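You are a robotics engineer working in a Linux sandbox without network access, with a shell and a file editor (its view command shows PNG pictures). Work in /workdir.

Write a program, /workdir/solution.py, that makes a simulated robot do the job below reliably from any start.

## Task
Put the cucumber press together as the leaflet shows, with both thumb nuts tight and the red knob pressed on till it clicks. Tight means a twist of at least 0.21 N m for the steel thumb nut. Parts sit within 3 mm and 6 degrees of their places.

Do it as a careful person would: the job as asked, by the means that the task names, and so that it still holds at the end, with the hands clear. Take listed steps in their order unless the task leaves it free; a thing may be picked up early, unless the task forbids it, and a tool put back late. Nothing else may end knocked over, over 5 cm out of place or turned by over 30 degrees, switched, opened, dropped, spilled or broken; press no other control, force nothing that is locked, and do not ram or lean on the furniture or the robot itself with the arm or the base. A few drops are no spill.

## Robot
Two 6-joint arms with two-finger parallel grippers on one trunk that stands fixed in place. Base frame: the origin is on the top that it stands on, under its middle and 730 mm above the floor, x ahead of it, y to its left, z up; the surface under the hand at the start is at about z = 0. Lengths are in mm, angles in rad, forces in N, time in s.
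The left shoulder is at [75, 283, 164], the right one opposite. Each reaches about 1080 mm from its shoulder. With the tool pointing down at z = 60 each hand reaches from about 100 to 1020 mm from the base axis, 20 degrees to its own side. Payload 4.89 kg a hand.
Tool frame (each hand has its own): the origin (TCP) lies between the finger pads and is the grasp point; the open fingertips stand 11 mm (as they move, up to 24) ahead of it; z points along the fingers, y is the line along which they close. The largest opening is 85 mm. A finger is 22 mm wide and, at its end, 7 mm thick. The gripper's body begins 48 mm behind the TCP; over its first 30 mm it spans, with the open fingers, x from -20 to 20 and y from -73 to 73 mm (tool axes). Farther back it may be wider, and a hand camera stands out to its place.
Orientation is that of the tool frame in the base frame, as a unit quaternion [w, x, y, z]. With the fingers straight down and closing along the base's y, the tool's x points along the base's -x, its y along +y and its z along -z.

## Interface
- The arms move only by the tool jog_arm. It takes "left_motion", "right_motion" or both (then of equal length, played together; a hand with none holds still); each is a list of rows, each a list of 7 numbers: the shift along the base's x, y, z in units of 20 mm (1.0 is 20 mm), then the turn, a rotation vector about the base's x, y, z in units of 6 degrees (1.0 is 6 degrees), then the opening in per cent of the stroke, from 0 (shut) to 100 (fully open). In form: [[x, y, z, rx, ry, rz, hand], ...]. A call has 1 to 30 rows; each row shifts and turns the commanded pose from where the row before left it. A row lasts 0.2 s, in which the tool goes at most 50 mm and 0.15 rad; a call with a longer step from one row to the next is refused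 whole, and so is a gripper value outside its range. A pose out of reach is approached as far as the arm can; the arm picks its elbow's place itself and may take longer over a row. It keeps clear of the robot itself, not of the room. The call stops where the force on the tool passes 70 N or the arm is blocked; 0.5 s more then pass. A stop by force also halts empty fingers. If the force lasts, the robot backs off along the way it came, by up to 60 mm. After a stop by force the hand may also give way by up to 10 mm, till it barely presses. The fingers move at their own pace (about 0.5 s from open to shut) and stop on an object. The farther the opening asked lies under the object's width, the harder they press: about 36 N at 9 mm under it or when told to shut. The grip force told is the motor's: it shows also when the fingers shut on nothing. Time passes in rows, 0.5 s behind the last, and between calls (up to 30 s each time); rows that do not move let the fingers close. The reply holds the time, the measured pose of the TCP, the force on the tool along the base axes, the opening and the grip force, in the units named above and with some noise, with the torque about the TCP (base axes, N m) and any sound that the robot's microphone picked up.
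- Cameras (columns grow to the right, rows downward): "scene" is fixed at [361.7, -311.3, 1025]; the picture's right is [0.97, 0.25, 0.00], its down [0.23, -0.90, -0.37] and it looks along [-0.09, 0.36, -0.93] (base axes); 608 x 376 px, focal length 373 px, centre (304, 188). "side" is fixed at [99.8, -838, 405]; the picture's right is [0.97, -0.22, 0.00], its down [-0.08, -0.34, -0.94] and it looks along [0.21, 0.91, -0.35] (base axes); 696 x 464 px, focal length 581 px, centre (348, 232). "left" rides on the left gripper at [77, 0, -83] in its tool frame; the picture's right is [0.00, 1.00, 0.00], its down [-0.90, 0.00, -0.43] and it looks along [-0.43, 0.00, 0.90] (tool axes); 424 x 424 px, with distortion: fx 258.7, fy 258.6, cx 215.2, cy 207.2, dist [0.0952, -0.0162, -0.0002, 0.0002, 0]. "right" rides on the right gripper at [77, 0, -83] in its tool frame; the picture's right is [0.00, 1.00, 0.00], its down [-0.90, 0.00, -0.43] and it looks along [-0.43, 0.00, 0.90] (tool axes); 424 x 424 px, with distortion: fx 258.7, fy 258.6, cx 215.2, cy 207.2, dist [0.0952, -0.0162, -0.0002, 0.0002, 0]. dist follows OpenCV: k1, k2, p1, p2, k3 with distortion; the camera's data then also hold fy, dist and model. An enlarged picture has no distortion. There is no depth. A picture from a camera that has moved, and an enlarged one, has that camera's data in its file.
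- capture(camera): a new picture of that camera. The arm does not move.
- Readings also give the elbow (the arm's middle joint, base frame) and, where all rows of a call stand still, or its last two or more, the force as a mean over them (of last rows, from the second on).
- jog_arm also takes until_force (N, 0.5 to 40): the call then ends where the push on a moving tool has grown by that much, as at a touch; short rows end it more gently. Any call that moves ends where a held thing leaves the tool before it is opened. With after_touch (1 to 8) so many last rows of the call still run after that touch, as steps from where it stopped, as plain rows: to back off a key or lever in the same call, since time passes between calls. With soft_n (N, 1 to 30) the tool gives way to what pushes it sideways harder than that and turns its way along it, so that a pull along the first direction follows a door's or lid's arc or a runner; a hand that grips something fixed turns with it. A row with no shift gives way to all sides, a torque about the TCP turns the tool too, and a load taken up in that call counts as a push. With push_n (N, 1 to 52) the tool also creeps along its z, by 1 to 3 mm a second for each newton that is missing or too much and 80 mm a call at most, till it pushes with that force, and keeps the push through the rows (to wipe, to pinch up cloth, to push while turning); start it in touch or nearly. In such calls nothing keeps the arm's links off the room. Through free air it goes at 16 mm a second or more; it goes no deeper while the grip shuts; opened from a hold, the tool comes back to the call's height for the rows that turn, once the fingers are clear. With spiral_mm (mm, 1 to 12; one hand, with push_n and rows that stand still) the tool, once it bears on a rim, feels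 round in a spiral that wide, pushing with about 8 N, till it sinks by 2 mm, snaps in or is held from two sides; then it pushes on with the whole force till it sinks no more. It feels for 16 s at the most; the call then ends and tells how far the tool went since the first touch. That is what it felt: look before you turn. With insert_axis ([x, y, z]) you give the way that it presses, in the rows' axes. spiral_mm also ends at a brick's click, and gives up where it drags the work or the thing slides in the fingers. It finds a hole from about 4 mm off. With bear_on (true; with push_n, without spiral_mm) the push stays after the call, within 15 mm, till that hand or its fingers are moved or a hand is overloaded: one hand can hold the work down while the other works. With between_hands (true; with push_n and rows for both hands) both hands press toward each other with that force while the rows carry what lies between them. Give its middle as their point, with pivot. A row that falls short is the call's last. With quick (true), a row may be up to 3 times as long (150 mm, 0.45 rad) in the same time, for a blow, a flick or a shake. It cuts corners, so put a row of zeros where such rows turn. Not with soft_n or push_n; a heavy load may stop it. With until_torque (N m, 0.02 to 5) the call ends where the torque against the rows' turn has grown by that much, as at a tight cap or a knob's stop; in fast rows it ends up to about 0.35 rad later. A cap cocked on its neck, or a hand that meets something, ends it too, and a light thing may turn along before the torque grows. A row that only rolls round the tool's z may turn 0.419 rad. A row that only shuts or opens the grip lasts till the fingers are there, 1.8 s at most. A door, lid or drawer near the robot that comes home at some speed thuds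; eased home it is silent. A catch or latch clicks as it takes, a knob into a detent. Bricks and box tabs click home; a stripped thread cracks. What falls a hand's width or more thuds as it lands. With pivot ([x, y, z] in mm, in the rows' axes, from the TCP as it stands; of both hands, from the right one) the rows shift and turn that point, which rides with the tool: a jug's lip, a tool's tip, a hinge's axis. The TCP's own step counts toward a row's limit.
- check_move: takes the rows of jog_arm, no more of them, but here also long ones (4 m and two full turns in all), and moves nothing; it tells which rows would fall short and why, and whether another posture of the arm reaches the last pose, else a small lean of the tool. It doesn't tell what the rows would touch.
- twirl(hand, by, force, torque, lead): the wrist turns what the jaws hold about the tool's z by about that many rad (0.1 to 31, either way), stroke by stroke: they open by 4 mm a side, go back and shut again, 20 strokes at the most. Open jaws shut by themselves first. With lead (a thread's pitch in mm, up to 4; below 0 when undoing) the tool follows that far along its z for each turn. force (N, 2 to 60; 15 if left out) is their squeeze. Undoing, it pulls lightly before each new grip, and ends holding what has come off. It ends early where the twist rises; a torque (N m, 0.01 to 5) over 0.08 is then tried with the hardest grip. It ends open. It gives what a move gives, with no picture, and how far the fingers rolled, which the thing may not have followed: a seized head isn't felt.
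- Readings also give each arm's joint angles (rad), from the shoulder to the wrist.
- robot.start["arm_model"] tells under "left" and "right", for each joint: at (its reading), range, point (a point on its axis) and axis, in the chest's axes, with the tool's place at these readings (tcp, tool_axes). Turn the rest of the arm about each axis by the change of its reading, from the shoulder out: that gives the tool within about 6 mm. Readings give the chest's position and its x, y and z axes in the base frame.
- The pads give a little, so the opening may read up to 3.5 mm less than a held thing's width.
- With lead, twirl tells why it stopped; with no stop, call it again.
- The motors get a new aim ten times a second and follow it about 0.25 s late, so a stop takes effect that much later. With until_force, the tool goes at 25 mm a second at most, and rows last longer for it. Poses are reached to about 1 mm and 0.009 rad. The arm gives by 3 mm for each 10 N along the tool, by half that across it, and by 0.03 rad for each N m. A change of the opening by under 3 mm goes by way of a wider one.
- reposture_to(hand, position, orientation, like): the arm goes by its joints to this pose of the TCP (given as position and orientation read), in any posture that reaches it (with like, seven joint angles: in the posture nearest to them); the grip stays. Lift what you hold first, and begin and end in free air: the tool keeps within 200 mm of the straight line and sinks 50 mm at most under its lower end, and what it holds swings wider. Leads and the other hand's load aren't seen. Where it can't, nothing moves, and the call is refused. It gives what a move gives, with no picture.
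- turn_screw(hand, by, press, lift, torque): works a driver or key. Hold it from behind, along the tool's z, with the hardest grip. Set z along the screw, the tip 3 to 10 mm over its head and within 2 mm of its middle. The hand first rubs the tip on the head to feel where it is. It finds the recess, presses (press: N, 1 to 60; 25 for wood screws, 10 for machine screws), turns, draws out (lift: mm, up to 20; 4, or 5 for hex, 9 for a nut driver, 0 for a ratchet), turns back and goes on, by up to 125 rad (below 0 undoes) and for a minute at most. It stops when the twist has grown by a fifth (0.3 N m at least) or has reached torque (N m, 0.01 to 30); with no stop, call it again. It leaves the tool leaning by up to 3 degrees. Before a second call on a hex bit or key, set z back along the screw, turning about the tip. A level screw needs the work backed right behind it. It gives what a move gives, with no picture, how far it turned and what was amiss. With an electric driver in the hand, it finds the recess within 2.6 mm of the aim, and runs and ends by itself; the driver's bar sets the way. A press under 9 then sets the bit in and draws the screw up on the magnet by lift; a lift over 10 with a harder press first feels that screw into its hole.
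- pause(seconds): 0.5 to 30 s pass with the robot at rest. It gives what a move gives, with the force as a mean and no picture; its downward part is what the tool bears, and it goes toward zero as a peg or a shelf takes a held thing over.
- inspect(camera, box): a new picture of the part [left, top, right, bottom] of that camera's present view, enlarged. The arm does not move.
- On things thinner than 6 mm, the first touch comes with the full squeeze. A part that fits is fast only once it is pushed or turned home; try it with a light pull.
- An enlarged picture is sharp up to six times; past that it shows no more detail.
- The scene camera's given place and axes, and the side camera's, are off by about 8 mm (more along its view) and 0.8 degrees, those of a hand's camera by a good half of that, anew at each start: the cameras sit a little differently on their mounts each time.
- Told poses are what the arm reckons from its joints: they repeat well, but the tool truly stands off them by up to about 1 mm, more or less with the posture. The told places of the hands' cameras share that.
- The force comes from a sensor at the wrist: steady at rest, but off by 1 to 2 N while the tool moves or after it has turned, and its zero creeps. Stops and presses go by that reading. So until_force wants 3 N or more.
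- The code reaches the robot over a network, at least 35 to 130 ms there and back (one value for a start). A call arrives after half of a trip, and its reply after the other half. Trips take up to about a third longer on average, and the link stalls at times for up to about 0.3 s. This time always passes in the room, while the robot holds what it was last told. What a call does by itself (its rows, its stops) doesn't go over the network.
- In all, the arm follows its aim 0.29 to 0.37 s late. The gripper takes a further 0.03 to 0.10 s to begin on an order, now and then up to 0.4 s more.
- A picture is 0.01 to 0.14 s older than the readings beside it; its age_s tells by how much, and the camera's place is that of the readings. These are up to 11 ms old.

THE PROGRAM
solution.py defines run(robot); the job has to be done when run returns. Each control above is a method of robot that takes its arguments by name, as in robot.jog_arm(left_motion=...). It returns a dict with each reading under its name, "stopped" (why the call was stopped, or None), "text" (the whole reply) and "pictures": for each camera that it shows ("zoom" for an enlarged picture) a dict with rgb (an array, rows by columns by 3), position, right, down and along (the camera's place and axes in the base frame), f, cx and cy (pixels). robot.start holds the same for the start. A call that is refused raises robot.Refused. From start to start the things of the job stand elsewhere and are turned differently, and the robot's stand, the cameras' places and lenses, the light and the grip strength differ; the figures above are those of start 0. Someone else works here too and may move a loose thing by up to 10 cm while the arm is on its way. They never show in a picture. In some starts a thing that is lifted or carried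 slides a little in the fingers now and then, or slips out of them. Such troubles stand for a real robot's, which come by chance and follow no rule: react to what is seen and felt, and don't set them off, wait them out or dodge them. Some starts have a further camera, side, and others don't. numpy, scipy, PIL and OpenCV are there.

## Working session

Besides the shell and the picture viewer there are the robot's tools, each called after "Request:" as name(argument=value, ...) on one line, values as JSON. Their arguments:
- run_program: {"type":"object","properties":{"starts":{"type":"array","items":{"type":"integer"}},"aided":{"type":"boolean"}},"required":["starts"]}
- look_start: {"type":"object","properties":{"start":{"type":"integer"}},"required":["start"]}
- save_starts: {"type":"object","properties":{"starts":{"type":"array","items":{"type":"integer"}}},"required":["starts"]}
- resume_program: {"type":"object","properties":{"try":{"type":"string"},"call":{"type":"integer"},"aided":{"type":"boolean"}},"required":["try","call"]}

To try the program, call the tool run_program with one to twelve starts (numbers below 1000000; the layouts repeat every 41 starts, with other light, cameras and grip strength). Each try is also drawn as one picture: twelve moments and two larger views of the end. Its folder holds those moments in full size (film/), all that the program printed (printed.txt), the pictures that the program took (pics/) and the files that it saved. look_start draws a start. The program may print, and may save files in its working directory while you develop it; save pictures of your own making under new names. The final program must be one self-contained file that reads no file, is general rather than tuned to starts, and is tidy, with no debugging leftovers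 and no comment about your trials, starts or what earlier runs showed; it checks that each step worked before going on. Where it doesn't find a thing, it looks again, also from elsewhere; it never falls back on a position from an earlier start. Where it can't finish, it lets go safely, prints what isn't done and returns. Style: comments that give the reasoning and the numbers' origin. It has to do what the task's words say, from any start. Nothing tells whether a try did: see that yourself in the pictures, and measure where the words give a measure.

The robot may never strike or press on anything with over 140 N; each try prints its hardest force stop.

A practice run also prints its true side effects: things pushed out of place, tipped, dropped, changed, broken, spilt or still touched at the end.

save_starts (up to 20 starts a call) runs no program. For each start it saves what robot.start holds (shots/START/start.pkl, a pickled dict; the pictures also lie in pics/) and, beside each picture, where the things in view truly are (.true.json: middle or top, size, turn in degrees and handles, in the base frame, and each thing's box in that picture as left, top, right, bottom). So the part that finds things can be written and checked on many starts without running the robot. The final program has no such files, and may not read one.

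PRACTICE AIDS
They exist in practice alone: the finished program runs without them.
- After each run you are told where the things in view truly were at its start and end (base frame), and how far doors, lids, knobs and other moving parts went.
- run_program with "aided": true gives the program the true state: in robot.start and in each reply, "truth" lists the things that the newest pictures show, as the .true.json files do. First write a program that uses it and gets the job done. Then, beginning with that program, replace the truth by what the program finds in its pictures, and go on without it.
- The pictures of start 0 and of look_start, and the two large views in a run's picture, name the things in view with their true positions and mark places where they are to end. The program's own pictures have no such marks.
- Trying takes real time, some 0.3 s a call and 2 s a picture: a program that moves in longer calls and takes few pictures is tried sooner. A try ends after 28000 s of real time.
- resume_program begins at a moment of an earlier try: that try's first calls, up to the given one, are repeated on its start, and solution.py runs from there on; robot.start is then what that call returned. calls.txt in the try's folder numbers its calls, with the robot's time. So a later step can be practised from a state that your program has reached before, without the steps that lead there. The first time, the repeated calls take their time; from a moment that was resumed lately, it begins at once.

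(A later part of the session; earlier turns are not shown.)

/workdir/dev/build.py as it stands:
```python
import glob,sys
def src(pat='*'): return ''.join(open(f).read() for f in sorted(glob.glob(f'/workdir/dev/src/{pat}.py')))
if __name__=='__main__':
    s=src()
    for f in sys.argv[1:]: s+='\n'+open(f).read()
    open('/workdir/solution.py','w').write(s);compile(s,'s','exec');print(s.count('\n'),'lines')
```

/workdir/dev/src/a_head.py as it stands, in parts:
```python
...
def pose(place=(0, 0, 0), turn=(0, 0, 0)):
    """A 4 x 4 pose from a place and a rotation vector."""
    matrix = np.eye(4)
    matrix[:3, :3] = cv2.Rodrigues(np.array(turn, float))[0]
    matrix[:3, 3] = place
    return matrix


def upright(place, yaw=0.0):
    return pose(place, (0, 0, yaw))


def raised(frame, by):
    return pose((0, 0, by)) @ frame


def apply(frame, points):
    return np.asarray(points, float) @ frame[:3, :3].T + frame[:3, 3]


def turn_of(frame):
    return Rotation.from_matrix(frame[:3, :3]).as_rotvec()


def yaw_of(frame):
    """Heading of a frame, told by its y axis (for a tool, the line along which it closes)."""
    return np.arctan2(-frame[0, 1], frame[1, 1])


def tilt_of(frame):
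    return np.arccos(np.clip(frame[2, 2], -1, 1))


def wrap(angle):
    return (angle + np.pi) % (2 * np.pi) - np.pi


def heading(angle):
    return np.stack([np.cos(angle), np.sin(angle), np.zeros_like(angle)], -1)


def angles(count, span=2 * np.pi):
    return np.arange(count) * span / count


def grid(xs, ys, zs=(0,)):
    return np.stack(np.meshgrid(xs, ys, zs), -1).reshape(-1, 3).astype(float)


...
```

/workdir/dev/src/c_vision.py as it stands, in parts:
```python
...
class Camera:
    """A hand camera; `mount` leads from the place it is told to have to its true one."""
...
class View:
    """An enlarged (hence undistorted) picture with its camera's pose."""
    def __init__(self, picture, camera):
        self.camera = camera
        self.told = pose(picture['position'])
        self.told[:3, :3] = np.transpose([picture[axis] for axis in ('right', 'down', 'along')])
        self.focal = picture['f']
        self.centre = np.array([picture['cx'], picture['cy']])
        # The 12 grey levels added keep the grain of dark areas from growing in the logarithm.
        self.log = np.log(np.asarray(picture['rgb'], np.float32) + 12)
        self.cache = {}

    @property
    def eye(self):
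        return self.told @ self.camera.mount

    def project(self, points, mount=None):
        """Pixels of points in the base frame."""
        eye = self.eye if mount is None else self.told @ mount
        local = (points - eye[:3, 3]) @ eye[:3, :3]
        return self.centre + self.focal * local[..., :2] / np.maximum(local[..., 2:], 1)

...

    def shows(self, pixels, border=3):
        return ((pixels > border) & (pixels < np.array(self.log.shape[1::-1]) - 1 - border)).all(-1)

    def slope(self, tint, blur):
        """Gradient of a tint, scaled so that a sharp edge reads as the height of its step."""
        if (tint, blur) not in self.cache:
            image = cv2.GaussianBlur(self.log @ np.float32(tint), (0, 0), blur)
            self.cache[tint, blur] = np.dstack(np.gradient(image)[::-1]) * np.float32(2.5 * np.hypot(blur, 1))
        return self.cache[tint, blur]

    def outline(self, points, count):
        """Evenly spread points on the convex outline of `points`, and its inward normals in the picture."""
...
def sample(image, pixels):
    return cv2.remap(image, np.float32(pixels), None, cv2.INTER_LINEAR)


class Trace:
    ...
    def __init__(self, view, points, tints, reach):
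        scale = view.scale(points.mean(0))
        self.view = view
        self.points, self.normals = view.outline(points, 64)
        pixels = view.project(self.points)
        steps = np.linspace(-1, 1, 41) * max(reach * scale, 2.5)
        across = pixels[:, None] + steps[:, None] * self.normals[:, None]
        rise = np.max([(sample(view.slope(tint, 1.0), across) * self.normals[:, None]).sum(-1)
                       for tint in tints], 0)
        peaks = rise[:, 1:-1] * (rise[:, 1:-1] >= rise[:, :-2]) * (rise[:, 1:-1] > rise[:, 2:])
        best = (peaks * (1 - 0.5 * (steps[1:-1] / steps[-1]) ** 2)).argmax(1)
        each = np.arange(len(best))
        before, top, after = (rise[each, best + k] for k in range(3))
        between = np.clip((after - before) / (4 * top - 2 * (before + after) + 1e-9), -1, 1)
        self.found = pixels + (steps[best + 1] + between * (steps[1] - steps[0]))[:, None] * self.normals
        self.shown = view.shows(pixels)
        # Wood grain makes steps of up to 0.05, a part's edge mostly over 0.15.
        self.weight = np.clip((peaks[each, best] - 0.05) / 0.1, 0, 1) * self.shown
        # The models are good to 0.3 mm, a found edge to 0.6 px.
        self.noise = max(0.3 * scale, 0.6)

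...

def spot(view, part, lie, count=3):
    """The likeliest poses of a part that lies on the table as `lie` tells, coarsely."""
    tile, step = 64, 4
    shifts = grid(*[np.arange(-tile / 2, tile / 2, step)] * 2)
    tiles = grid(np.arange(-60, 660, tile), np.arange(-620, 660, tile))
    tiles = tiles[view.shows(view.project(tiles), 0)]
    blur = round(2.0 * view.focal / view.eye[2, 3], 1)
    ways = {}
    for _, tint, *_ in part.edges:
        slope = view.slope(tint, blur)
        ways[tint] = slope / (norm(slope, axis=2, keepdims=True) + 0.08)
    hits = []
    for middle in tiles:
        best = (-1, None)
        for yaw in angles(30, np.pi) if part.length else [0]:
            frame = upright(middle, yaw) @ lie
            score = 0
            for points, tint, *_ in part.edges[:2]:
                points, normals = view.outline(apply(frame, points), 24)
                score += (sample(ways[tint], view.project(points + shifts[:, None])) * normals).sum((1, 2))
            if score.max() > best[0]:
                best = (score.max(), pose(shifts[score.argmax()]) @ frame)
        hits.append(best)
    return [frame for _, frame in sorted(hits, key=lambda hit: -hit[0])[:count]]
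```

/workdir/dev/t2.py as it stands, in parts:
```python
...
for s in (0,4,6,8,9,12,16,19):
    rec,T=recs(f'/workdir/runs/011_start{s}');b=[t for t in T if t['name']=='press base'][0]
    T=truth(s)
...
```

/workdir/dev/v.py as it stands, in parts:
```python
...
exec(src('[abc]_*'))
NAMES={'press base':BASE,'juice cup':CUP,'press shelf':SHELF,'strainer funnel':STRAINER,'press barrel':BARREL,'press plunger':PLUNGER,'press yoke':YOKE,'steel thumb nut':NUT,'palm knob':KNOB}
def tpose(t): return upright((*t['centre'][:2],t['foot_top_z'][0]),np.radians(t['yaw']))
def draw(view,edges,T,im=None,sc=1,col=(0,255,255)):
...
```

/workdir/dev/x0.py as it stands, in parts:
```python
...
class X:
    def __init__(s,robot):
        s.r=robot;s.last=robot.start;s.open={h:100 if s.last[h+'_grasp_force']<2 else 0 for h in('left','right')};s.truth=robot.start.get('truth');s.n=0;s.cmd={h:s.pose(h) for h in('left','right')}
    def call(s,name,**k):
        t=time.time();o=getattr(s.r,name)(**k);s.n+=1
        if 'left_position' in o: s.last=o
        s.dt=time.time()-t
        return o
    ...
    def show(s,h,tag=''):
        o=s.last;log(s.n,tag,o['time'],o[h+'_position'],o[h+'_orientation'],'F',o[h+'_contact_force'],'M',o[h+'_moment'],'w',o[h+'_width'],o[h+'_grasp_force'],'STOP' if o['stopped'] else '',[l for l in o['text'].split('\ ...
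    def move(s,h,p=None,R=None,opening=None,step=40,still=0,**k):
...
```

View /workdir/view/a.png

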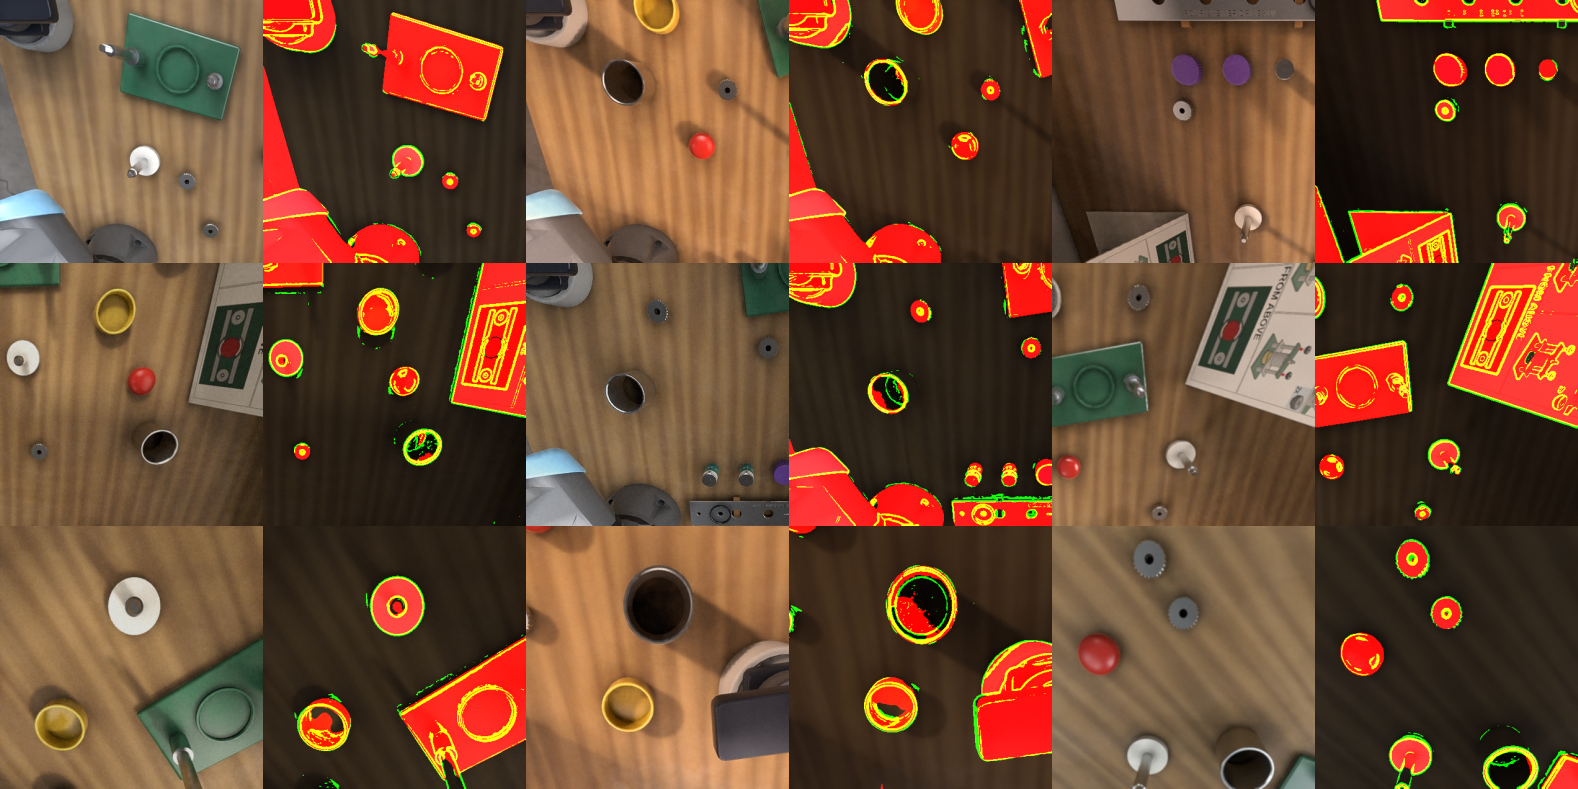

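```bash
cd /workdir/dev/src && cat > b_parts.py <<'E'
# ------------------------------------------------------------------- parts

# A tint is a set of weights on log R, log G and log B. Each edge names the tints of which
# one is higher just inside it than just outside.
STEEL, NOT_STEEL = (-0.65, 0.0, 1.0), (0.65, 0.0, -1.0)
GREEN, RED = (-1.0, 1.0, 0.0), (1.0, -1.0, 0.0)
BRIGHT, DARK = (0.15, 0.2, 0.25), (-0.15, -0.2, -0.25)
YELLOW = (0.0, 1.1, -0.6)


def rings(*circles, x=0.0):
    """Points on level circles, each given as (radius, height)."""
    return np.concatenate([r * heading(angles(48)) + (x, 0, z) for r, z in circles])


def slab(length, width, *heights):
    return grid((-length / 2, length / 2), (-width / 2, width / 2), heights)


@dataclass(eq=False)
class Part:
    """A part in its own frame: z up from the middle of its foot, x along a bar."""
    name: str
    edges: list         # each: points whose convex outline shows in a picture, then its tints
    body: np.ndarray    # points whose convex hull holds the part
    width: float = 0    # where it is gripped
    tips: float = 0     # height of the fingertips over its foot in that grip
    seat: float = 0     # height of its foot in the finished press
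    entry: float = 0    # height of its foot where it first can touch the press
    bar: bool = False   # oblong, so that its heading matters

    @property
    def height(self):
        return self.body[:, 2].max()


POSTS = (-60.0, 60.0)
STUDS = [(rings((3.2, 153), x=x), STEEL, BRIGHT) for x in POSTS]
PIN = [(rings((3.0, 94)), STEEL), (rings((7, 82)), STEEL, DARK)]
PLATE = np.concatenate([slab(170, 106, 2, 10), slab(166, 110, 2, 10), slab(167, 107, 0, 12)])
DOME = rings((18, 0), (21, 6), (21, 14), (18, 21), (10, 25), (3, 26))

BASE = Part('base', [(PLATE, GREEN)], PLATE, bar=True)
CUP = Part('juice cup', [(rings((26, 0), (28, 2), (28, 25.5)), YELLOW)],
           rings((28, 0), (28, 26)), width=56, tips=9, seat=12, entry=18)
SHELF = Part('shelf', [(slab(152, 56, 6), STEEL), (rings((18.5, 6)), NOT_STEEL, DARK),
                       *[(rings((7.75, 6), x=x), NOT_STEEL, DARK) for x in POSTS]],
             slab(152, 56, 0, 6), width=56, tips=-3, seat=52, entry=153, bar=True)
STRAINER = Part('strainer', [(rings((29, 16), (29, 26)), STEEL), (rings((24, 32)), STEEL)],
                rings((8, 0), (29, 16), (29, 32)), width=58, tips=18, seat=42, entry=58)
BARREL = Part('barrel', [(rings((28.7, 60)), STEEL), (rings((26, 58.5)), DARK)],
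              rings((29, 0), (29, 60)), width=58, tips=30, seat=68, entry=74)
PLUNGER = Part('plunger', [(rings((25.5, 2), (25.5, 14)), STEEL)],
               rings((25.5, 0), (25.5, 14), (7, 94)), width=14, tips=59, seat=74, entry=128)
YOKE = Part('yoke', [(slab(152, 34, 0, 10), GREEN)],
            slab(152, 34, 0, 10), width=34, tips=-2, seat=129, entry=168, bar=True)
NUT = Part('thumb nut', [(rings((13.7, 16)), STEEL), (rings((4.3, 16)), DARK)],
           rings((10, 0), (15, 5), (15, 16)), width=30, tips=4, seat=147, entry=153)
KNOB = Part('knob', [(DOME, RED)], DOME, width=42, tips=4, seat=156, entry=168)


E
python3 - <<'E'
s=open('c_vision.py').read()
s=s.replace('''        self.cache = {}

''','''        self.clear = np.zeros(self.log.shape[:2], np.uint8)
        self.clear[3:-3, 3:-3] = 1
        self.cache = {}

''',1)
a=s.index('    def shows(');b=s.index('    def slope(')
s=s[:a]+'''    def hide(self, points):
        """Mark what lies behind the convex hull of `points` as not seen."""
        hull = cv2.convexHull(np.int32(np.clip(self.project(points), -9999, 9999)))
        cv2.fillConvexPoly(self.clear, hull, 0)

    def shows(self, points):
        return sample(self.clear, self.project(points)) > 0

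    def clutter(self):
        """Mask of all that is not bare table: it has another hue than the wood, or sharp edges."""
        if 'clutter' not in self.cache:
            soft = cv2.GaussianBlur(self.log, (0, 0), 1.5)
            hue = soft[..., ::2] - soft[..., 1:2]
            brown = hue[(hue[..., 0] > 0.08) & (hue[..., 1] < -0.2)]
            wood = np.median(brown, 0) if len(brown) else (0.25, -0.4)
            mask = (norm(hue - wood, axis=2) > 0.2) | (norm(self.slope(BRIGHT, 1.0), axis=2) > 0.15)
            self.cache['clutter'] = cv2.morphologyEx(np.uint8(mask), cv2.MORPH_CLOSE, np.ones((7, 7)))
        return self.cache['clutter']

'''+s[b:]
s=s.replace('''    return cv2.remap(image, np.float32(pixels), None, cv2.INTER_LINEAR)
''','''    table = np.float32(pixels).reshape(-1, pixels.shape[-2], 2)
    return cv2.remap(image, table, None, cv2.INTER_LINEAR).reshape(pixels.shape[:-1] + image.shape[2:])


def occupied(views, points):
    """Whether something may stand at each point: no picture shows bare table behind it or under it."""
    free = [(sample(view.clutter(), view.project(spots)) == 0) & view.shows(spots)
            for view in views for spots in (points, points * (1, 1, 0))]
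    return ~np.any(free, 0)
''')
s=s.replace("self.shown = view.shows(pixels)","self.shown = view.shows(self.points)")
a=s.index('def spot(')
s=s[:a]+'''def spot(view, part, lie):
    """Rough poses at which a picture may show a part that rests on the table in the pose `lie`."""
    tile, step = 60, 4
    shifts = grid(*[np.arange(-tile / 2, tile / 2, step)] * 2)
    tiles = grid(np.arange(-60, 661, tile), np.arange(-630, 631, tile))
    tiles = tiles[view.shows(tiles[:, None] + shifts).any(1)]
    blur = round(2.0 * view.focal / view.eye[2, 3], 1)
    edges = []
    for points, tint, *_ in part.edges[:2]:
        slope = view.slope(tint, blur)
        edges.append((points, slope / (norm(slope, axis=2, keepdims=True) + 0.08) * view.clear[..., None]))
    hits = []
    for middle in tiles:
        if not sample(view.clutter(), view.project(middle + shifts + apply(lie, edges[0][0]).mean(0))).any():
            continue
        frames = [upright(middle, yaw) @ lie for yaw in (angles(30, np.pi) if part.bar else [0])]
        scores = np.zeros((len(frames), len(shifts)))
        for score, frame in zip(scores, frames):
            for points, ways in edges:
                points, normals = view.outline(apply(frame, points), 24)
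                score += (sample(ways, view.project(points + shifts[:, None])) * normals).sum((1, 2))
        turn, shift = np.unravel_index(scores.argmax(), scores.shape)
        hits.append((scores.max(), pose(shifts[shift]) @ frames[turn]))
    return [frame for _, frame in sorted(hits, key=lambda hit: -hit[0])[:4]]


def search(views, part):
    """Poses at which the pictures show a part, the clearest first."""
    found = []
    for view in views:
        for rough in spot(view, part, raised(np.eye(4), 12 if part in (SHELF, YOKE) else 0)):
            frame, share = fit([view], part.edges, rough, (10, 10, 6, 0, 0, 0.2 * part.bar))
            found.append((share * view.shows(view.outline(apply(frame, part.body), 40)[0]).mean(), frame))
    best = []
    for share, frame in sorted(found, key=lambda hit: -hit[0]):
        if share > 0.45 and all(norm((frame - other)[:2, 3]) > 20 for other in best):
            best.append(frame)
    return best


'''
open('c_vision.py','w').write(s)
E
cat > d_arm.py <<'E'
# -------------------------------------------------------------------- arms

DOWN = np.diag([-1.0, 1.0, -1.0, 1.0])      # the tool pointing down at heading 0
LENS = np.array([[0, -0.903, -0.43, 77], [1, 0, 0, 0], [0, -0.43, 0.903, -83], [0, 0, 0, 1]])
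CRUISE = 225.0


class Setback(Exception):
    """A step did not go as meant."""


def fingertip(width):
    """How far the fingertips stand ahead of the TCP: they swing on links 57.5 mm long."""
    return np.sqrt(57.5 ** 2 - (width / 2 - 5.5) ** 2) - 33


def finger(width, side, margin=0.0):
    """Points that outline a finger and its links, in the tool frame."""
    tip, half = fingertip(width), width / 2
    levels = ((11, half + 7, tip), (11, half + 14, tip - 10), (14, half + 20, tip - 37), (20, 73, -48))
    return np.concatenate([grid((-x - margin, 0, x + margin), (side * half, side * (y + margin)), (z,))
                           for x, y, z in levels])


def line(start, goal, step):
    """Poses along a straight way, at most `step` mm and 0.1 rad apart."""
    shift, turn = (goal - start)[:3, 3], turn_of(goal @ inv(start))
    count = int(max(norm(shift) / step, norm(turn) / 0.1)) + 1
    return [pose(start[:3, 3] + share * shift, share * turn) @ pose(-start[:3, 3]) @ start
            for share in np.arange(1, count + 1) / count]


class Arm:
    def __init__(self, robot, name, readings):
        self.robot, self.name, self.readings = robot, name, readings
        self.side = 1 if name == 'left' else -1
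        self.shoulder = np.add(robot.start['arm_model'][name]['point'][0], robot.start['chest position'])
        self.camera = Camera()
        self.opening = 85.0
        self.part = None        # what it holds
        self.grip = None        # that part's pose in the tool frame

    def call(self, control, **arguments):
        reply = getattr(self.robot, control)(**arguments)
        self.readings.update(reply)
        return reply

    def read(self, what):
        return np.array(self.readings[f'{self.name}_{what}'])

    @property
    def tool(self):
        return pose(self.read('position'), Rotation.from_quat(np.roll(self.read('orientation'), -1)).as_rotvec())

    def posture(self, tool):
        """Heading of the arm's plane, its span from shoulder to wrist, and the elbow's place."""
        wrist = apply(tool, (0, 0, -242)) - self.shoulder
        swing = np.arctan2(wrist[1], wrist[0]) + self.side * np.arcsin(134 / max(norm(wrist[:2]), 134))
        lean = np.arctan2(tool[:3, 2] @ heading(swing), -tool[2, 2])
        out, up = wrist @ heading(swing) - 100 * np.cos(lean), wrist[2] - 100 * np.sin(lean)
        span = np.hypot(out, up)
        rise = np.arctan2(up, out) + np.arccos(min((425 ** 2 + span ** 2 - 392 ** 2) / (850 * span), 1))
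        return swing, span, self.shoulder + 425 * np.cos(rise) * heading(swing)

    def strain(self, tool):
        """How awkward a pose is: under 1 it is easy, from 100 on it is ruled out."""
        swing, span, elbow = self.posture(tool)
        near = norm((apply(tool, (0, 0, -242)) - self.shoulder)[:2])
        roll = abs(wrap(yaw_of(tool) - swing))
        if span > 808 or near < 215 or roll > 2.9:
            return 100.0
        return (max(span - 770, 0) / 20 + max(270 - near, 0) / 20 + max(roll - 2.5, 0) + 0.03 * roll
                + max(elbow[1] - 500, 0) / 4 + 0.2 * (self.side > 0))

    def rows(self, frames):
        rows, last = [], self.tool
        for frame in frames:
            shift, turn = (frame - last)[:3, 3] / 20, np.degrees(turn_of(frame @ inv(last))) / 6
            rows.append([*shift.tolist(), *turn.tolist(), self.opening / 0.85])
            last = frame
        return rows

    def can_follow(self, frames):
        sparse = frames[::-(len(frames) // 30 + 1)][::-1]
        return 'fall short' not in self.robot.check_move(**{self.name + '_motion': self.rows(sparse)})['text']

    def follow(self, frames, **options):
        """Pass through the poses, a row for each. False if the arm was stopped on the way."""
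        for first in range(0, len(frames), 30):
            rest = line(self.tool, frames[first], 45) + frames[first + 1:first + 30]
            for chunk in (rest[:-30], rest[-30:]):
                if chunk:
                    reply = self.call('jog_arm', **{self.name + '_motion': self.rows(chunk)}, **options)
                    if self.part and self.read('width') < self.part.width / 2:
                        name, self.part = self.part.name, None
                        raise Setback(f'the {name} slipped out of the hand')
                    if reply['stopped']:
                        return False
        return True

    def move(self, goal, step=25, **options):
        return self.follow(line(self.tool, goal, step), **options)

    def open_to(self, width):
        self.opening = float(np.clip(width, 0, 85))
        self.call('jog_arm', **{self.name + '_motion': [[0] * 6 + [self.opening / 0.85]]})

    def within_reach(self, tool):
        """The pose, drawn toward the shoulder or away from it as far as the arm needs."""
        for _ in range(3):
            out = (apply(tool, (0, 0, -242)) - self.shoulder) * (1, 1, 0)
            change = max(250 - norm(out), 0) - max(self.posture(tool)[1] - 800, 0)
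            tool = pose(out / norm(out) * change) @ tool
        return tool

    def route(self, goal, height, via=()):
        """Up to `height`, across and down to the goal, without the wrist passing its stop."""
        ends = [self.within_reach(raised(end, max(height - end[2, 3], 0))) for end in (self.tool, goal)]
        rolls = [wrap(yaw_of(end) - self.posture(end)[0]) for end in ends]
        leans = [turn_of(upright((0, 0, 0), -yaw_of(end)) @ end @ DOWN) for end in ends]
        corners = np.array([ends[0][:3, 3], *via, ends[1][:3, 3]])
        across = []
        for share in np.linspace(0, 1, 121):
            place = [np.interp(share, np.linspace(0, 1, len(corners)), axis) for axis in corners.T]
            lean = pose(turn=leans[0] + share * (leans[1] - leans[0])) @ DOWN
            frame = upright(place, yaw_of(across[-1] if across else ends[0])) @ lean
            yaw = self.posture(self.within_reach(frame))[0] + rolls[0] + share * (rolls[1] - rolls[0])
            across.append(self.within_reach(upright(place, yaw) @ lean))
        pace = 30 if self.part else 40
        frames = line(self.tool, ends[0], pace)
        for frame in across:
            if norm((frame - frames[-1])[:3, 3]) > pace - 5 or norm(turn_of(frame @ inv(frames[-1]))) > 0.07:
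                frames += line(frames[-1], frame, 45)
        return frames + line(frames[-1], ends[1], pace) + line(ends[1], goal, pace)

    def travel(self, goal, height=CRUISE):
        """Go to a pose over the top of everything. False, with nothing moved, if there is no way."""
        middle = (360, (self.tool[1, 3] + goal[1, 3]) / 4, max(height, (self.tool[2, 3] + goal[2, 3]) / 2))
        for via in ([], [middle]):
            frames = self.route(goal, height, via)
            if self.can_follow(frames):
                if not self.follow(frames):
                    raise Setback(f'the {self.name} arm met something on its way')
                return True
        return False

    def park(self):
        """Up high and turned inward, where neither it nor its shoulder is in the other arm's way."""
        goal = upright(self.shoulder + (60, -290 * self.side, 530), -self.side) @ DOWN
        if norm((goal - self.tool)[:3, 3]) > 20 and not self.travel(goal, 400):
            raise Setback(f'the {self.name} arm cannot get out of the way')

    def picture(self, box):
        view = View(self.call('inspect', camera=self.name, box=[int(side) for side in box])['pictures']['zoom'],
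                    self.camera)
        for side in (-1, 1):
            view.hide(apply(self.tool, finger(self.read('width'), side)))
        return view

    def pixels(self, tool, points):
        """Where points show in the camera's whole picture, to a few pixels."""
        local = apply(inv(tool @ LENS @ self.camera.mount), points)
        flat = local[:, :2] / np.maximum(local[:, 2:], 1)
        return (215, 207) + 259 * flat * (1 + 0.08 * np.minimum((flat ** 2).sum(1, keepdims=True), 2))

    def close_up(self, points):
        """An enlarged picture of these points."""
        pixels = np.clip(self.pixels(self.tool, points), 0, 424)
        half = np.clip(np.ptp(pixels, axis=0).max() / 2 + 18, 36, 212)
        middle = np.clip((pixels.min(0) + pixels.max(0)) / 2, half, 424 - half)
        return self.picture([*(middle - half), *(middle + half)])


E
cat > e_job.py <<'E'
# --------------------------------------------------------------------- job

FLAT = (10, 10, 1, 0, 0, 0.2)
ROUND = (10, 10, 1, 0, 0, 0)


class Job:
    def __init__(self, robot):
        readings = dict(robot.start)
        self.arms = [Arm(robot, name, readings) for name in ('right', 'left')]
        self.active = None
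        self.calibrated = set()
        self.overview = []
        self.base = None

    # ---- looking

    def use(self, arm):
        """Make room for an arm."""
        for other in self.arms:
            if other is not arm:
                other.park()

    def survey(self, shift=0.0):
        arm = self.arms[0]
        self.use(arm)
        arm.opening = 85.0
        self.overview = []
        for x, y, yaw in ((340, -250, -1.57), (300, 0, 1.57), (300, 290, 1.57)):
            if arm.travel(arm.within_reach(upright((x + shift, y + shift / 2, 410), yaw) @ DOWN), 400):
                self.overview += [arm.picture(box) for box in ((0, 0, 260, 260), (164, 0, 424, 260))]

    def look_pose(self, arm, spot, yaw, height):
        """The easiest pose at this heading with the camera about straight over a spot."""
        over = upright((*spot[:2], height), yaw) @ pose((77, 0, 0)) @ DOWN
        away = (over[:3, 3] - arm.shoulder) * (1, 1, 0)
        options = [arm.within_reach(pose(away / norm(away) * by) @ over) for by in (0, 30, 60, 90)]
        return min(options, key=lambda tool: arm.strain(tool) + norm((tool - over)[:2, 3]) / 25)

    def look_over(self, arm, spot, yaw, height=CRUISE):
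        """Bring the camera over a spot, as near to that heading as it can go."""
        options = [self.look_pose(arm, spot, yaw + turn, height + up) for turn in angles(16) for up in (0, 80)]
        costs = [arm.strain(tool) + 2 * abs(wrap(yaw_of(tool) - yaw)) + (tool[2, 3] - height) / 40
                 + self.risk(self.overview, tool, arm.opening) * (tool[2, 3] < 300) for tool in options]
        for index in np.argsort(costs)[:12]:
            if costs[index] < 100 and arm.travel(options[index], options[index][2, 3]):
                return
        raise Setback(f'the {arm.name} camera cannot get over {np.round(spot[:2])}')

    def calibrate(self, arm):
        """Learn how the camera sits on its hand from views of the base from all round."""
        views, options = [], []
        for yaw in angles(4):
            for lateral in (-70, 70):
                for ahead in (0, 70):
                    for turn in (-0.4, 0, 0.4):
                        tool = self.base @ upright((0, 0, 0), yaw + turn) @ pose((77 - ahead, lateral, 0)) @ DOWN
                        options.append(tool)
        for number, yaw in enumerate(arm.posture(self.base @ DOWN)[0] + np.array((-2.2, -1.1, 0, 1.1, 2.2))):
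            aside = apply(upright((0, 0, 0), yaw), ((-40, 90, 0), (0, 0, 0), (-90, 0, 0), (0, 0, 0), (-40, -90, 0))[number])
            self.look_over(arm, self.base[:3, 3] + aside, yaw, (330, CRUISE)[number % 2])
            views.append(arm.close_up(apply(self.base, np.concatenate([PLATE * 1.1, *[edge[0] for edge in STUDS]]))))
        frame, share = fit(views, BASE.edges, self.base, (20, 20, 0, 0, 0, 0.2), (16, 8, 4, 2), arm.camera)
        if share < 0.7:
            arm.camera.mount = np.eye(4)
            raise Setback('the base is not where it was seen')
        self.base, share = fit(views, BASE.edges + STUDS, frame, (20, 20, 0, 0, 0, 0.2), (2, 1.5, 1), arm.camera)
        self.calibrated.add(arm)

    def risk(self, views, tool, opening):
        """A cost for the things that the hand may meet in this pose."""
        cost = 0.0
        for margin, weight in ((2, 3.0), (8, 0.6), (16, 0.2)):
            hand = np.concatenate([finger(opening, -1, margin), finger(opening, 1, margin),
                                   grid((62, 80, 95 + margin), (-12 - margin, 12 + margin), (-83,))])
            points = apply(tool, hand)
            cost += weight * (occupied(views, points) * np.where(points[:, 2] < 35, 1, 0.15)).sum() / 3
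        return cost

    # ---- picking up

    def grasps(self, part, frame, views, arms):
        """Ways to grip a part where it lies, the best first, as (arm, tool pose)."""
        options = []
        for yaw in yaw_of(frame) + angles(2) if part.bar else angles(24):
            for lean in (0, -0.15, 0.15, -0.3, 0.3):
                tips = frame[:3, 3] + (0, 0, max(part.tips, 2 - frame[2, 3]) + 6 * abs(lean))
                tool = (upright(tips, yaw) @ pose((-8 * (part is SHELF), 0, 0), (0, lean, 0))
                        @ pose((0, 0, fingertip(part.width))) @ DOWN)
                risk = self.risk(views, tool, part.width + 16) + (6 + 10 * abs(lean) if lean else 0)
                for arm in arms:
                    cost = risk + max(arm.strain(tool), arm.strain(raised(tool, 50)))
                    if cost < 100:
                        options.append((cost + 0.1 * abs(wrap(yaw - yaw_of(arm.tool))), arm, tool))
        return [option[1:] for option in sorted(options, key=lambda option: option[0])]

    def loose(self, views, part):
        """Sightings of a part that is not on the press."""
        return [frame for frame in search(views, part)
                if (abs(apply(inv(self.base), frame[:3, 3]))[:2] > (85, 55)).any()]

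    def examine(self, part, frame):
        """Look closely at a supposed part; returns its pose and the grips on it, or None."""
        for _ in range(4):
            options = self.grasps(part, frame, self.overview, self.arms)
            if not options:
                return None
            arm, tool = options[0]
            self.use(arm)
            arm.opening = 85.0
            if arm not in self.calibrated:
                self.calibrate(arm)
            for _ in range(3):
                self.look_over(arm, frame[:3, 3], yaw_of(tool))
                wide = arm.picture((40, 0, 390, 350))
                seen, share = fit([arm.close_up(apply(frame, part.body))], part.edges, frame, FLAT if part.bar else ROUND, (10, 5, 2.5, 1.5, 1.5))
                if share < 0.6:
                    break
                frame, before = seen, tool
                options = self.grasps(part, frame, [wide], [arm])[:12]
                tool = next((tool for _, tool in options if arm.can_follow(arm.route(tool, CRUISE))), None)
                if tool is None:
                    raise Setback(f'the {part.name} is out of reach')
                if abs(wrap(yaw_of(tool) - yaw_of(before))) < 0.6:
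                    return frame, arm, tool
            near = [seen for seen in self.loose([wide], part) if norm((seen - frame)[:2, 3]) < 130]
            if not near:
                return None
            frame = near[0]
        return None

    def pick(self, part):
        """Find a part and lift it; returns the arm that holds it."""
        for rough in self.loose(self.overview, part)[:3]:
            rough[2, 3] = 12 * part.bar
            found = self.examine(part, rough)
            if found:
                break
        else:
            raise Setback(f'the {part.name} was not found')
        frame, arm, tool = found
        arm.opening = part.width + 16
        clearance = part.height - part.tips + 12
        if not arm.travel(raised(tool, clearance)):
            raise Setback(f'the {part.name} is out of reach')
        seen, share = fit([arm.close_up(apply(frame, part.body))], part.edges, frame, FLAT if part.bar else ROUND)
        if share < 0.4 or norm((seen - frame)[:2, 3]) > 3:
            raise Setback(f'the {part.name} has been moved')
        for height in (5, 0):
            if not arm.move(raised(tool, height), 4, until_force=6):
                arm.move(raised(tool, clearance))
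                raise Setback(f'the fingers met something beside the {part.name}')
        arm.open_to(part.width + 4)
        grip = inv(arm.tool) @ frame
        arm.open_to(0)
        if abs(arm.read('width') - part.width) > 4:
            arm.open_to(part.width + 16)
            raise Setback(f'the {part.name} is not between the fingers')
        # The fingers centre the part between them and square it with their pads.
        pitch = np.arctan2(grip[0, 2], grip[2, 2])
        arm.part, arm.grip = part, pose(grip[:3, 3] * (1, 0, 1), (0, pitch, 0))
        self.first_look = self.in_hand(arm)
        arm.move(raised(tool, clearance), 10)
        return arm

    def in_hand(self, arm):
        frame = arm.tool @ arm.grip
        seen, share = fit([arm.close_up(apply(frame, arm.part.body))], arm.part.edges, frame, (3, 1, 3, 0.01, 0.1, 0.01), (4, 2, 1, 1))
        return inv(arm.tool) @ seen

    def let_go(self, arm):
        part, arm.part = arm.part, None
        arm.open_to(part.width + 12)
        arm.move(raised(arm.tool, part.height - part.tips + 10), 12)

    def carry_height(self, arm):
        return max(CRUISE, 190 + arm.grip[2, 3])

    def set_down(self, arm):
        """Stand the held part on a free spot that is easy to reach."""
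        spots = grid(np.arange(200, 461, 20), np.arange(-200, 261, 20))
        around = np.concatenate([rings((radius, 0)) for radius in range(10, 131, 10)])
        room = np.where(occupied(self.overview, spots[:, None] + around), norm(around, axis=1), 140).min(1)
        costs = [self.arms[0].strain(upright(spot + (0, 0, 30)) @ DOWN) for spot in spots] - room / 20
        for spot in spots[np.argsort(costs)[:40]]:
            tool = min((upright(spot, yaw) @ inv(arm.grip) for yaw in angles(8)), key=lambda tool: arm.strain(raised(tool, 190)))
            if arm.strain(raised(tool, 190)) < 3 and arm.travel(raised(tool, 100), self.carry_height(arm)):
                if arm.move(raised(tool, 12), 5, until_force=5):
                    arm.move(raised(tool, -8), 2, until_force=5)
                    return self.let_go(arm)
        raise Setback(f'there is no room to set the {arm.part.name} down')

    # ---- putting together

    def find_base(self, arm):
        view = arm.close_up(apply(self.base, np.concatenate([PLATE, *[edge[0] for edge in STUDS]])))
        if arm.part:
            view.hide(apply(arm.tool @ arm.grip, arm.part.body))
        return view

    def aim(self, arm, part, x, yaw):
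        """Where the held part is to sit, from a fresh look at the press."""
        height = self.carry_height(arm)
        views = []
        for aside in ((-70, -60, 0), (-70, 60, 0)) if part.bar else ((0, 0, 0),):
            self.look_over(arm, apply(self.base, (x, 0, 0)) + apply(upright((0, 0, 0), yaw), aside), yaw, height)
            views.append(self.find_base(arm))
        base, share = fit(views, BASE.edges, self.base, (10, 10, 0.5, 0, 0, 0.2))
        if share < 0.5:
            raise Setback('the base is not where it was')
        self.base = base
        under = {STRAINER: SHELF, BARREL: STRAINER, PLUNGER: BARREL, KNOB: PLUNGER}.get(part)
        if part.bar:
            base, share = fit(views, STUDS, base, (1, 1, 1, 0, 0, 0.01), (1.5, 1, 1))
        elif part is NUT:
            edges = [STUDS[POSTS.index(x)]]
            base, share = fit([arm.close_up(apply(base, edges[0][0]))], edges, base, (1, 1, 0, 0, 0, 0), (1.5, 1, 1))
        elif under:
            edges = PIN if part is KNOB else under.edges
            base = raised(base, under.seat)
            view = arm.close_up(apply(base, edges[0][0]))
            view.hide(apply(arm.tool @ arm.grip, part.body))
            base, share = fit([view], edges, base, (2, 2, 0.5, 0, 0, 0), (3, 1.5, 1))
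        return upright((*apply(base, (x, 0, 0))[:2], part.seat), yaw_of(base))

    def place(self, arm, part, x=0.0):
        turns = angles(2) if part.bar else np.array((-0.7, 0.7, np.pi - 0.7, np.pi + 0.7))

        def strain(turn):
            tool = self.base @ upright((x, 0, part.seat), turn) @ inv(arm.grip)
            look = self.look_pose(arm, tool[:3, 3], yaw_of(tool), self.carry_height(arm))
            return max(arm.strain(tool), arm.strain(raised(tool, 190 - part.seat))) + 0.3 * min(arm.strain(look), 5)

        turn = min(turns, key=strain)
        if tilt_of(DOWN @ arm.grip) > 0.1 or (arm.side > 0 and strain(turn) > 4):
            self.set_down(arm)
            raise Setback(f'the {part.name} has been set down for a better grip')
        seat = self.aim(arm, part, x, yaw_of(self.base) + turn) @ upright((0, 0, 0), turn)
        gap = part.entry - part.seat
        if not arm.travel(raised(seat, gap + 15) @ inv(arm.grip), self.carry_height(arm)):
            raise Setback('the press is out of reach')
        for offset in [(0, 0, 0), *(1.2 * heading(angles(6))), *(2.4 * heading(angles(10)))]:
            slide = inv(self.first_look) @ self.in_hand(arm)
            tool = pose(offset) @ seat @ inv(arm.grip)
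            for height in (7, 4.5, 2.5):
                arm.move(raised(tool, gap + height), 3, until_force=5)
            if gap < 20 or arm.move(raised(tool, 6), 3, until_force=8):
                arm.move(raised(tool, -4), 1.5, until_force=8)
            short = (arm.tool @ arm.grip)[2, 3] - part.seat
            if short < (8 if part is KNOB else 2):
                return seat
            arm.move(raised(tool, gap + 8), 5)
        raise Setback(f'the {part.name} does not go home')

    def check(self, arm, part, seat):
        arm.opening = 85.0
        self.look_over(arm, seat[:3, 3], yaw_of(arm.tool))
        edges = PIN if part is PLUNGER else part.edges
        return fit([arm.close_up(apply(seat, part.body))], edges, seat, (3, 3, 5, 0.03, 0.03, 0.03 * part.bar), (3, 2, 1, 1))

    def tighten(self, arm):
        arm.part = None
        for _ in range(5):
            reply = arm.call('twirl', hand=arm.name, by=31, force=15, torque=0.32, lead=1.25)
            if reply['stopped']:
                break
        arm.opening = float(arm.read('width'))
        arm.move(raised(arm.tool, 35), 12)

    def press_knob(self, arm):
        tool = arm.tool
        for force in (15, 25, 35):
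            arm.move(raised(tool, -20), 1.5, until_force=force)
        self.let_go(arm)

    def fit_part(self, part, x=0.0):
        for attempt in range(4):
            try:
                arm = self.pick(part)
                seat = self.place(arm, part, x)
                if part is NUT:
                    self.tighten(arm)
                    seat = raised(seat, -8)
                elif part is KNOB:
                    self.press_knob(arm)
                else:
                    self.let_go(arm)
                arm.move(raised(arm.tool, CRUISE - arm.tool[2, 3]))
                self.check(arm, part, seat)
                return
            except Setback as setback:
                print(setback)
                for arm in self.arms:
                    if arm.part:
                        self.set_down(arm)
                    if arm.tool[2, 3] < CRUISE:
                        arm.move(arm.within_reach(raised(arm.tool, CRUISE - arm.tool[2, 3])))
                self.survey(40.0 * (attempt % 2))
        raise Setback(f'the {part.name} is not in place')

    def begin(self):
        for arm in self.arms:
            arm.move(raised(arm.tool, 420 - arm.tool[2, 3]), 40)
        for arm in sorted(self.arms, key=lambda arm: arm.side * arm.tool[1, 3]):
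            if arm.side < 0:
                arm.travel(upright((380, -300, 420)) @ DOWN, 420)
            else:
                arm.travel(upright((420, 280, 450)) @ DOWN, 420)
        self.survey()
        self.base = search(self.overview, BASE)[0]
        self.base[2, 3] = 0
        self.calibrate(self.arms[0])

    def run(self):
        self.begin()
        for part in (CUP, SHELF, STRAINER, BARREL, PLUNGER, YOKE):
            self.fit_part(part)
        for x in POSTS:
            self.fit_part(NUT, x)
        self.fit_part(KNOB)


def run(robot):
    try:
        Job(robot).run()
    except Setback as setback:
        print('Not done:', setback)
E
cd /workdir && cat > dev/wrap.py <<'E'
# ======== dev wrapper
import pickle,time,traceback,sys
np.set_printoptions(precision=2,suppress=True,linewidth=250)
_L=open('log.txt','w');_S={'n':0,'t':0,'truth':{},'fits':[],'views':{}}
def log(*a): _print(*a,file=_L,flush=True)
_print=print
def print(*a): _print('[%d]'%_S['n'],*a);log('PRINT',*a)
class _Robot:
    def __init__(s,r): s.r=r;s.start=r.start;s.Refused=r.Refused
    def __getattr__(s,name):
        def f(**k):
            _S['n']+=1
            try: o=getattr(s.r,name)(**k)
            except Exception as e: log(_S['n'],name,'REFUSED',e);raise
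            extra=[l for l in o['text'].split('\n') if not l.startswith(('left_','right_','chest','time','left joints','right joints','head pan'))]
            h=k.get('hand') or k.get('camera') or ('left' if 'left_motion' in k else 'right' if 'right_motion' in k else _S.get('h','right'));_S['h']=h
            who='<'.join(f.name for f in traceback.extract_stack()[-2:-8:-1] if f.name not in('call','follow','run','fit_part','g','_run','<module>','<genexpr>'))[:44]
            if name=='check_move':
                if 'fall short' in o['text']: log(_S['n'],'check',h[0],who,o['text'][:260].replace('\n',' '))
            elif name in('inspect','capture'): _S['truth'][_S['n']]=o.get('truth');_S['pic']=_S['n']
            else: log(_S['n'],'%.0fs'%o['time'],name[:5],h[0],who,'n%d'%len(k.get(h+'_motion',[])),o[h+'_position'],'F',o[h+'_contact_force'],'M',o[h+'_moment'],'w',o[h+'_width'],o[h+'_grasp_force'],'ey%.0f'%o['left_elbow'][1],' '.join(extra).replace("the force on the tool changed by as much as was asked; the commanded pose now lies on the row's line, as far along as the tool got",'TOUCH')[:400])
            return o
        return f
_vi=View.__init__
def _vinit(s,picture,camera):
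    _vi(s,picture,camera);s.n=_S.get('pic');_S['views'][s.n]=({k:v for k,v in picture.items() if k!='rgb'},_S['h'],s.clear)
View.__init__=_vinit
_fit=fit
def _ename(edges):
    for k,v in globals().items():
        if isinstance(v,Part) and v.edges is edges or v is edges: return k
    return '%d edges'%len(edges)
def fit(views,edges,guess,freedom,*a,**k):
    fr,q=_fit(views,edges,guess,freedom,*a,**k);who=sys._getframe(1).f_code.co_name
    if who not in('search',):
        d=inv(guess)@fr;T=_S['truth'].get(views[-1].n);e=''
        if T:
            c=apply(fr,np.concatenate([x[0] for x in edges]).mean(0));key={'STRAINER':'funnel','PIN':'plunger'}.get(_ename(edges),_ename(edges).lower())
            T=[t for t in T if t['name'].endswith(key)] or [t for t in T if t['name']=='press base']
            if T: t=min(T,key=lambda t:norm(fr[:2,3]-t['centre'][:2]));e='ERR %s tilt %s'%(fr[:3,3]-[*t['centre'][:2],t['foot_top_z'][0]],t['tilt'])
        log('   FIT',who,_ename(edges),[v.n for v in views],'q%.2f'%q,fr[:3,3],'d',d[:3,3],np.degrees(turn_of(d)),e)
        if k.get('camera') or len(a)>1: m=views[0].camera.mount;log('   MOUNT',m[:3,3],np.degrees(turn_of(m)))
        _S['fits'].append(dict(who=who,name=_ename(edges),views=[v.n for v in views],guess=guess,frame=fr,q=q,mount=views[0].camera.mount,freedom=freedom))
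    return fr,q
_search=search
def search(views,part,*a):
    t=time.process_time();r=_search(views,part,*a);log('   SEARCH',part.name,[v.n for v in views],[f[:3,3].round() for f in r[:4]],'%.1fs'%(time.process_time()-t));return r
_run=run
def run(robot):
    t=time.time()
    try: _run(_Robot(robot))
    except Exception: log(traceback.format_exc());_print(traceback.format_exc()[-600:])
    finally:
        _S['views']={k:(p,h,np.packbits(c),c.shape) for k,(p,h,c) in _S['views'].items()}
        pickle.dump(_S,open('rec.pkl','wb'));log('real %.0f s, cpu %.0f'%(time.time()-t,time.process_time()))
E
python3 dev/build.py dev/wrap.py
```

```text
877 lines
```

Request:
run_program(starts=[7,3], aided=true)

```text
start 7: the program ran to its end; ended at 627 s after 427 calls; force stops 0; side effects: none; picture: runs/012_start7/film.png
truly, at the start (base frame, mm): press base middle [173.0, -95.0, 76.0], turned 77.0 degrees; juice cup middle [233.0, 109.0, 13.0], turned 125.0 degrees; press shelf middle [227.0, 248.0, 15.0], turned 23.0 degrees; strainer funnel middle [440.0, -19.0, 16.0], turned -154.0 degrees; press barrel middle [332.0, -88.0, 30.0], turned 142.0 degrees; press plunger middle [421.0, -148.0, 47.0], turned 74.0 degrees; press yoke middle [195.0, 325.0, 17.0], turned 23.0 degrees; steel thumb nut middle [353.0, -229.0, 8.0], turned 52.0 degrees; steel thumb nut middle [392.0, -320.0, 8.0], turned 66.0 degrees; palm knob middle [442.0, -244.0, 13.0], turned -51.0 degrees; cucumber press leaflet middle [607.0, -63.0, 133.0], turned -88.0 degrees; strainer rest middle [365.0, 120.0, 9.0], turned -90.0 degrees; bar rest middle [212.0, 283.0, 6.0], turned 23.0 degrees
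truly, at the end (base frame, mm): press base middle [173.0, -95.0, 76.0], turned 77.0 degrees; juice cup middle [233.0, 109.0, 13.0], turned 125.0 degrees; press shelf middle [227.0, 248.0, 15.0], turned 23.0 degrees; strainer funnel middle [440.0, -19.0, 16.0], turned -154.0 degrees; press barrel middle [332.0, -88.0, 30.0], turned 142.0 degrees; press plunger middle [421.0, -148.0, 47.0], turned 74.0 degrees; press yoke middle [195.0, 325.0, 17.0], turned 23.0 degrees; steel thumb nut middle [353.0, -229.0, 8.0], turned 52.0 degrees; steel thumb nut middle [392.0, -320.0, 8.0], turned 66.0 degrees; palm knob middle [442.0, -244.0, 13.0], turned -51.0 degrees; bar rest middle [212.0, 283.0, 6.0], turned 23.0 degrees; strainer rest middle [365.0, 120.0, 9.0], turned -90.0 degrees
[122] the juice cup was not found
[216] the juice cup was not found
[315] the juice cup was not found
[413] the juice cup was not found
[427] Not done: the juice cup is not in place

start 3: the program ran to its end; ended at 569 s after 386 calls; force stops 0; side effects: none; picture: runs/012_start3/film.png
truly, at the start (base frame, mm): press base middle [252.0, 1.0, 76.0], turned 68.0 degrees; juice cup middle [81.0, 157.0, 13.0], turned -33.0 degrees; press shelf middle [376.0, 270.0, 15.0], turned -17.0 degrees; strainer funnel middle [416.0, 72.0, 16.0], turned -96.0 degrees; press barrel middle [407.0, -146.0, 30.0], turned 136.0 degrees; press plunger middle [136.0, -182.0, 47.0], turned 71.0 degrees; press yoke middle [401.0, 349.0, 17.0], turned -17.0 degrees; steel thumb nut middle [423.0, -60.0, 8.0], turned 128.0 degrees; steel thumb nut middle [332.0, -345.0, 8.0], turned -119.0 degrees; palm knob middle [482.0, -304.0, 13.0], turned 56.0 degrees; cucumber press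 leaflet middle [605.0, -26.0, 133.0], turned -87.0 degrees; bar rest middle [387.0, 306.0, 6.0], turned -17.0 degrees; strainer rest middle [365.0, 170.0, 9.0], turned -90.0 degrees; cell cap middle [465.0, -465.0, 13.0], turned -90.0 degrees; cell cap middle [390.0, -465.0, 13.0], turned -90.0 degrees
truly, at the end (base frame, mm): press base middle [252.0, 1.0, 76.0], turned 68.0 degrees; juice cup middle [81.0, 157.0, 13.0], turned -33.0 degrees; press shelf middle [376.0, 270.0, 15.0], turned -17.0 degrees; strainer funnel middle [416.0, 72.0, 16.0], turned -96.0 degrees; press barrel middle [407.0, -146.0, 30.0], turned 136.0 degrees; press plunger middle [136.0, -182.0, 47.0], turned 71.0 degrees; press yoke middle [401.0, 349.0, 17.0], turned -17.0 degrees; steel thumb nut middle [332.0, -345.0, 8.0], turned -119.0 degrees; palm knob middle [482.0, -304.0, 13.0], turned 56.0 degrees; bar rest middle [387.0, 306.0, 6.0], turned -17.0 degrees; strainer rest middle [365.0, 170.0, 9.0], turned -90.0 degrees
[109] the juice cup was not found
[195] the juice cup was not found
[285] the juice cup was not found
[372] the juice cup was not found
[386] Not done: the juice cup is not in place
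```

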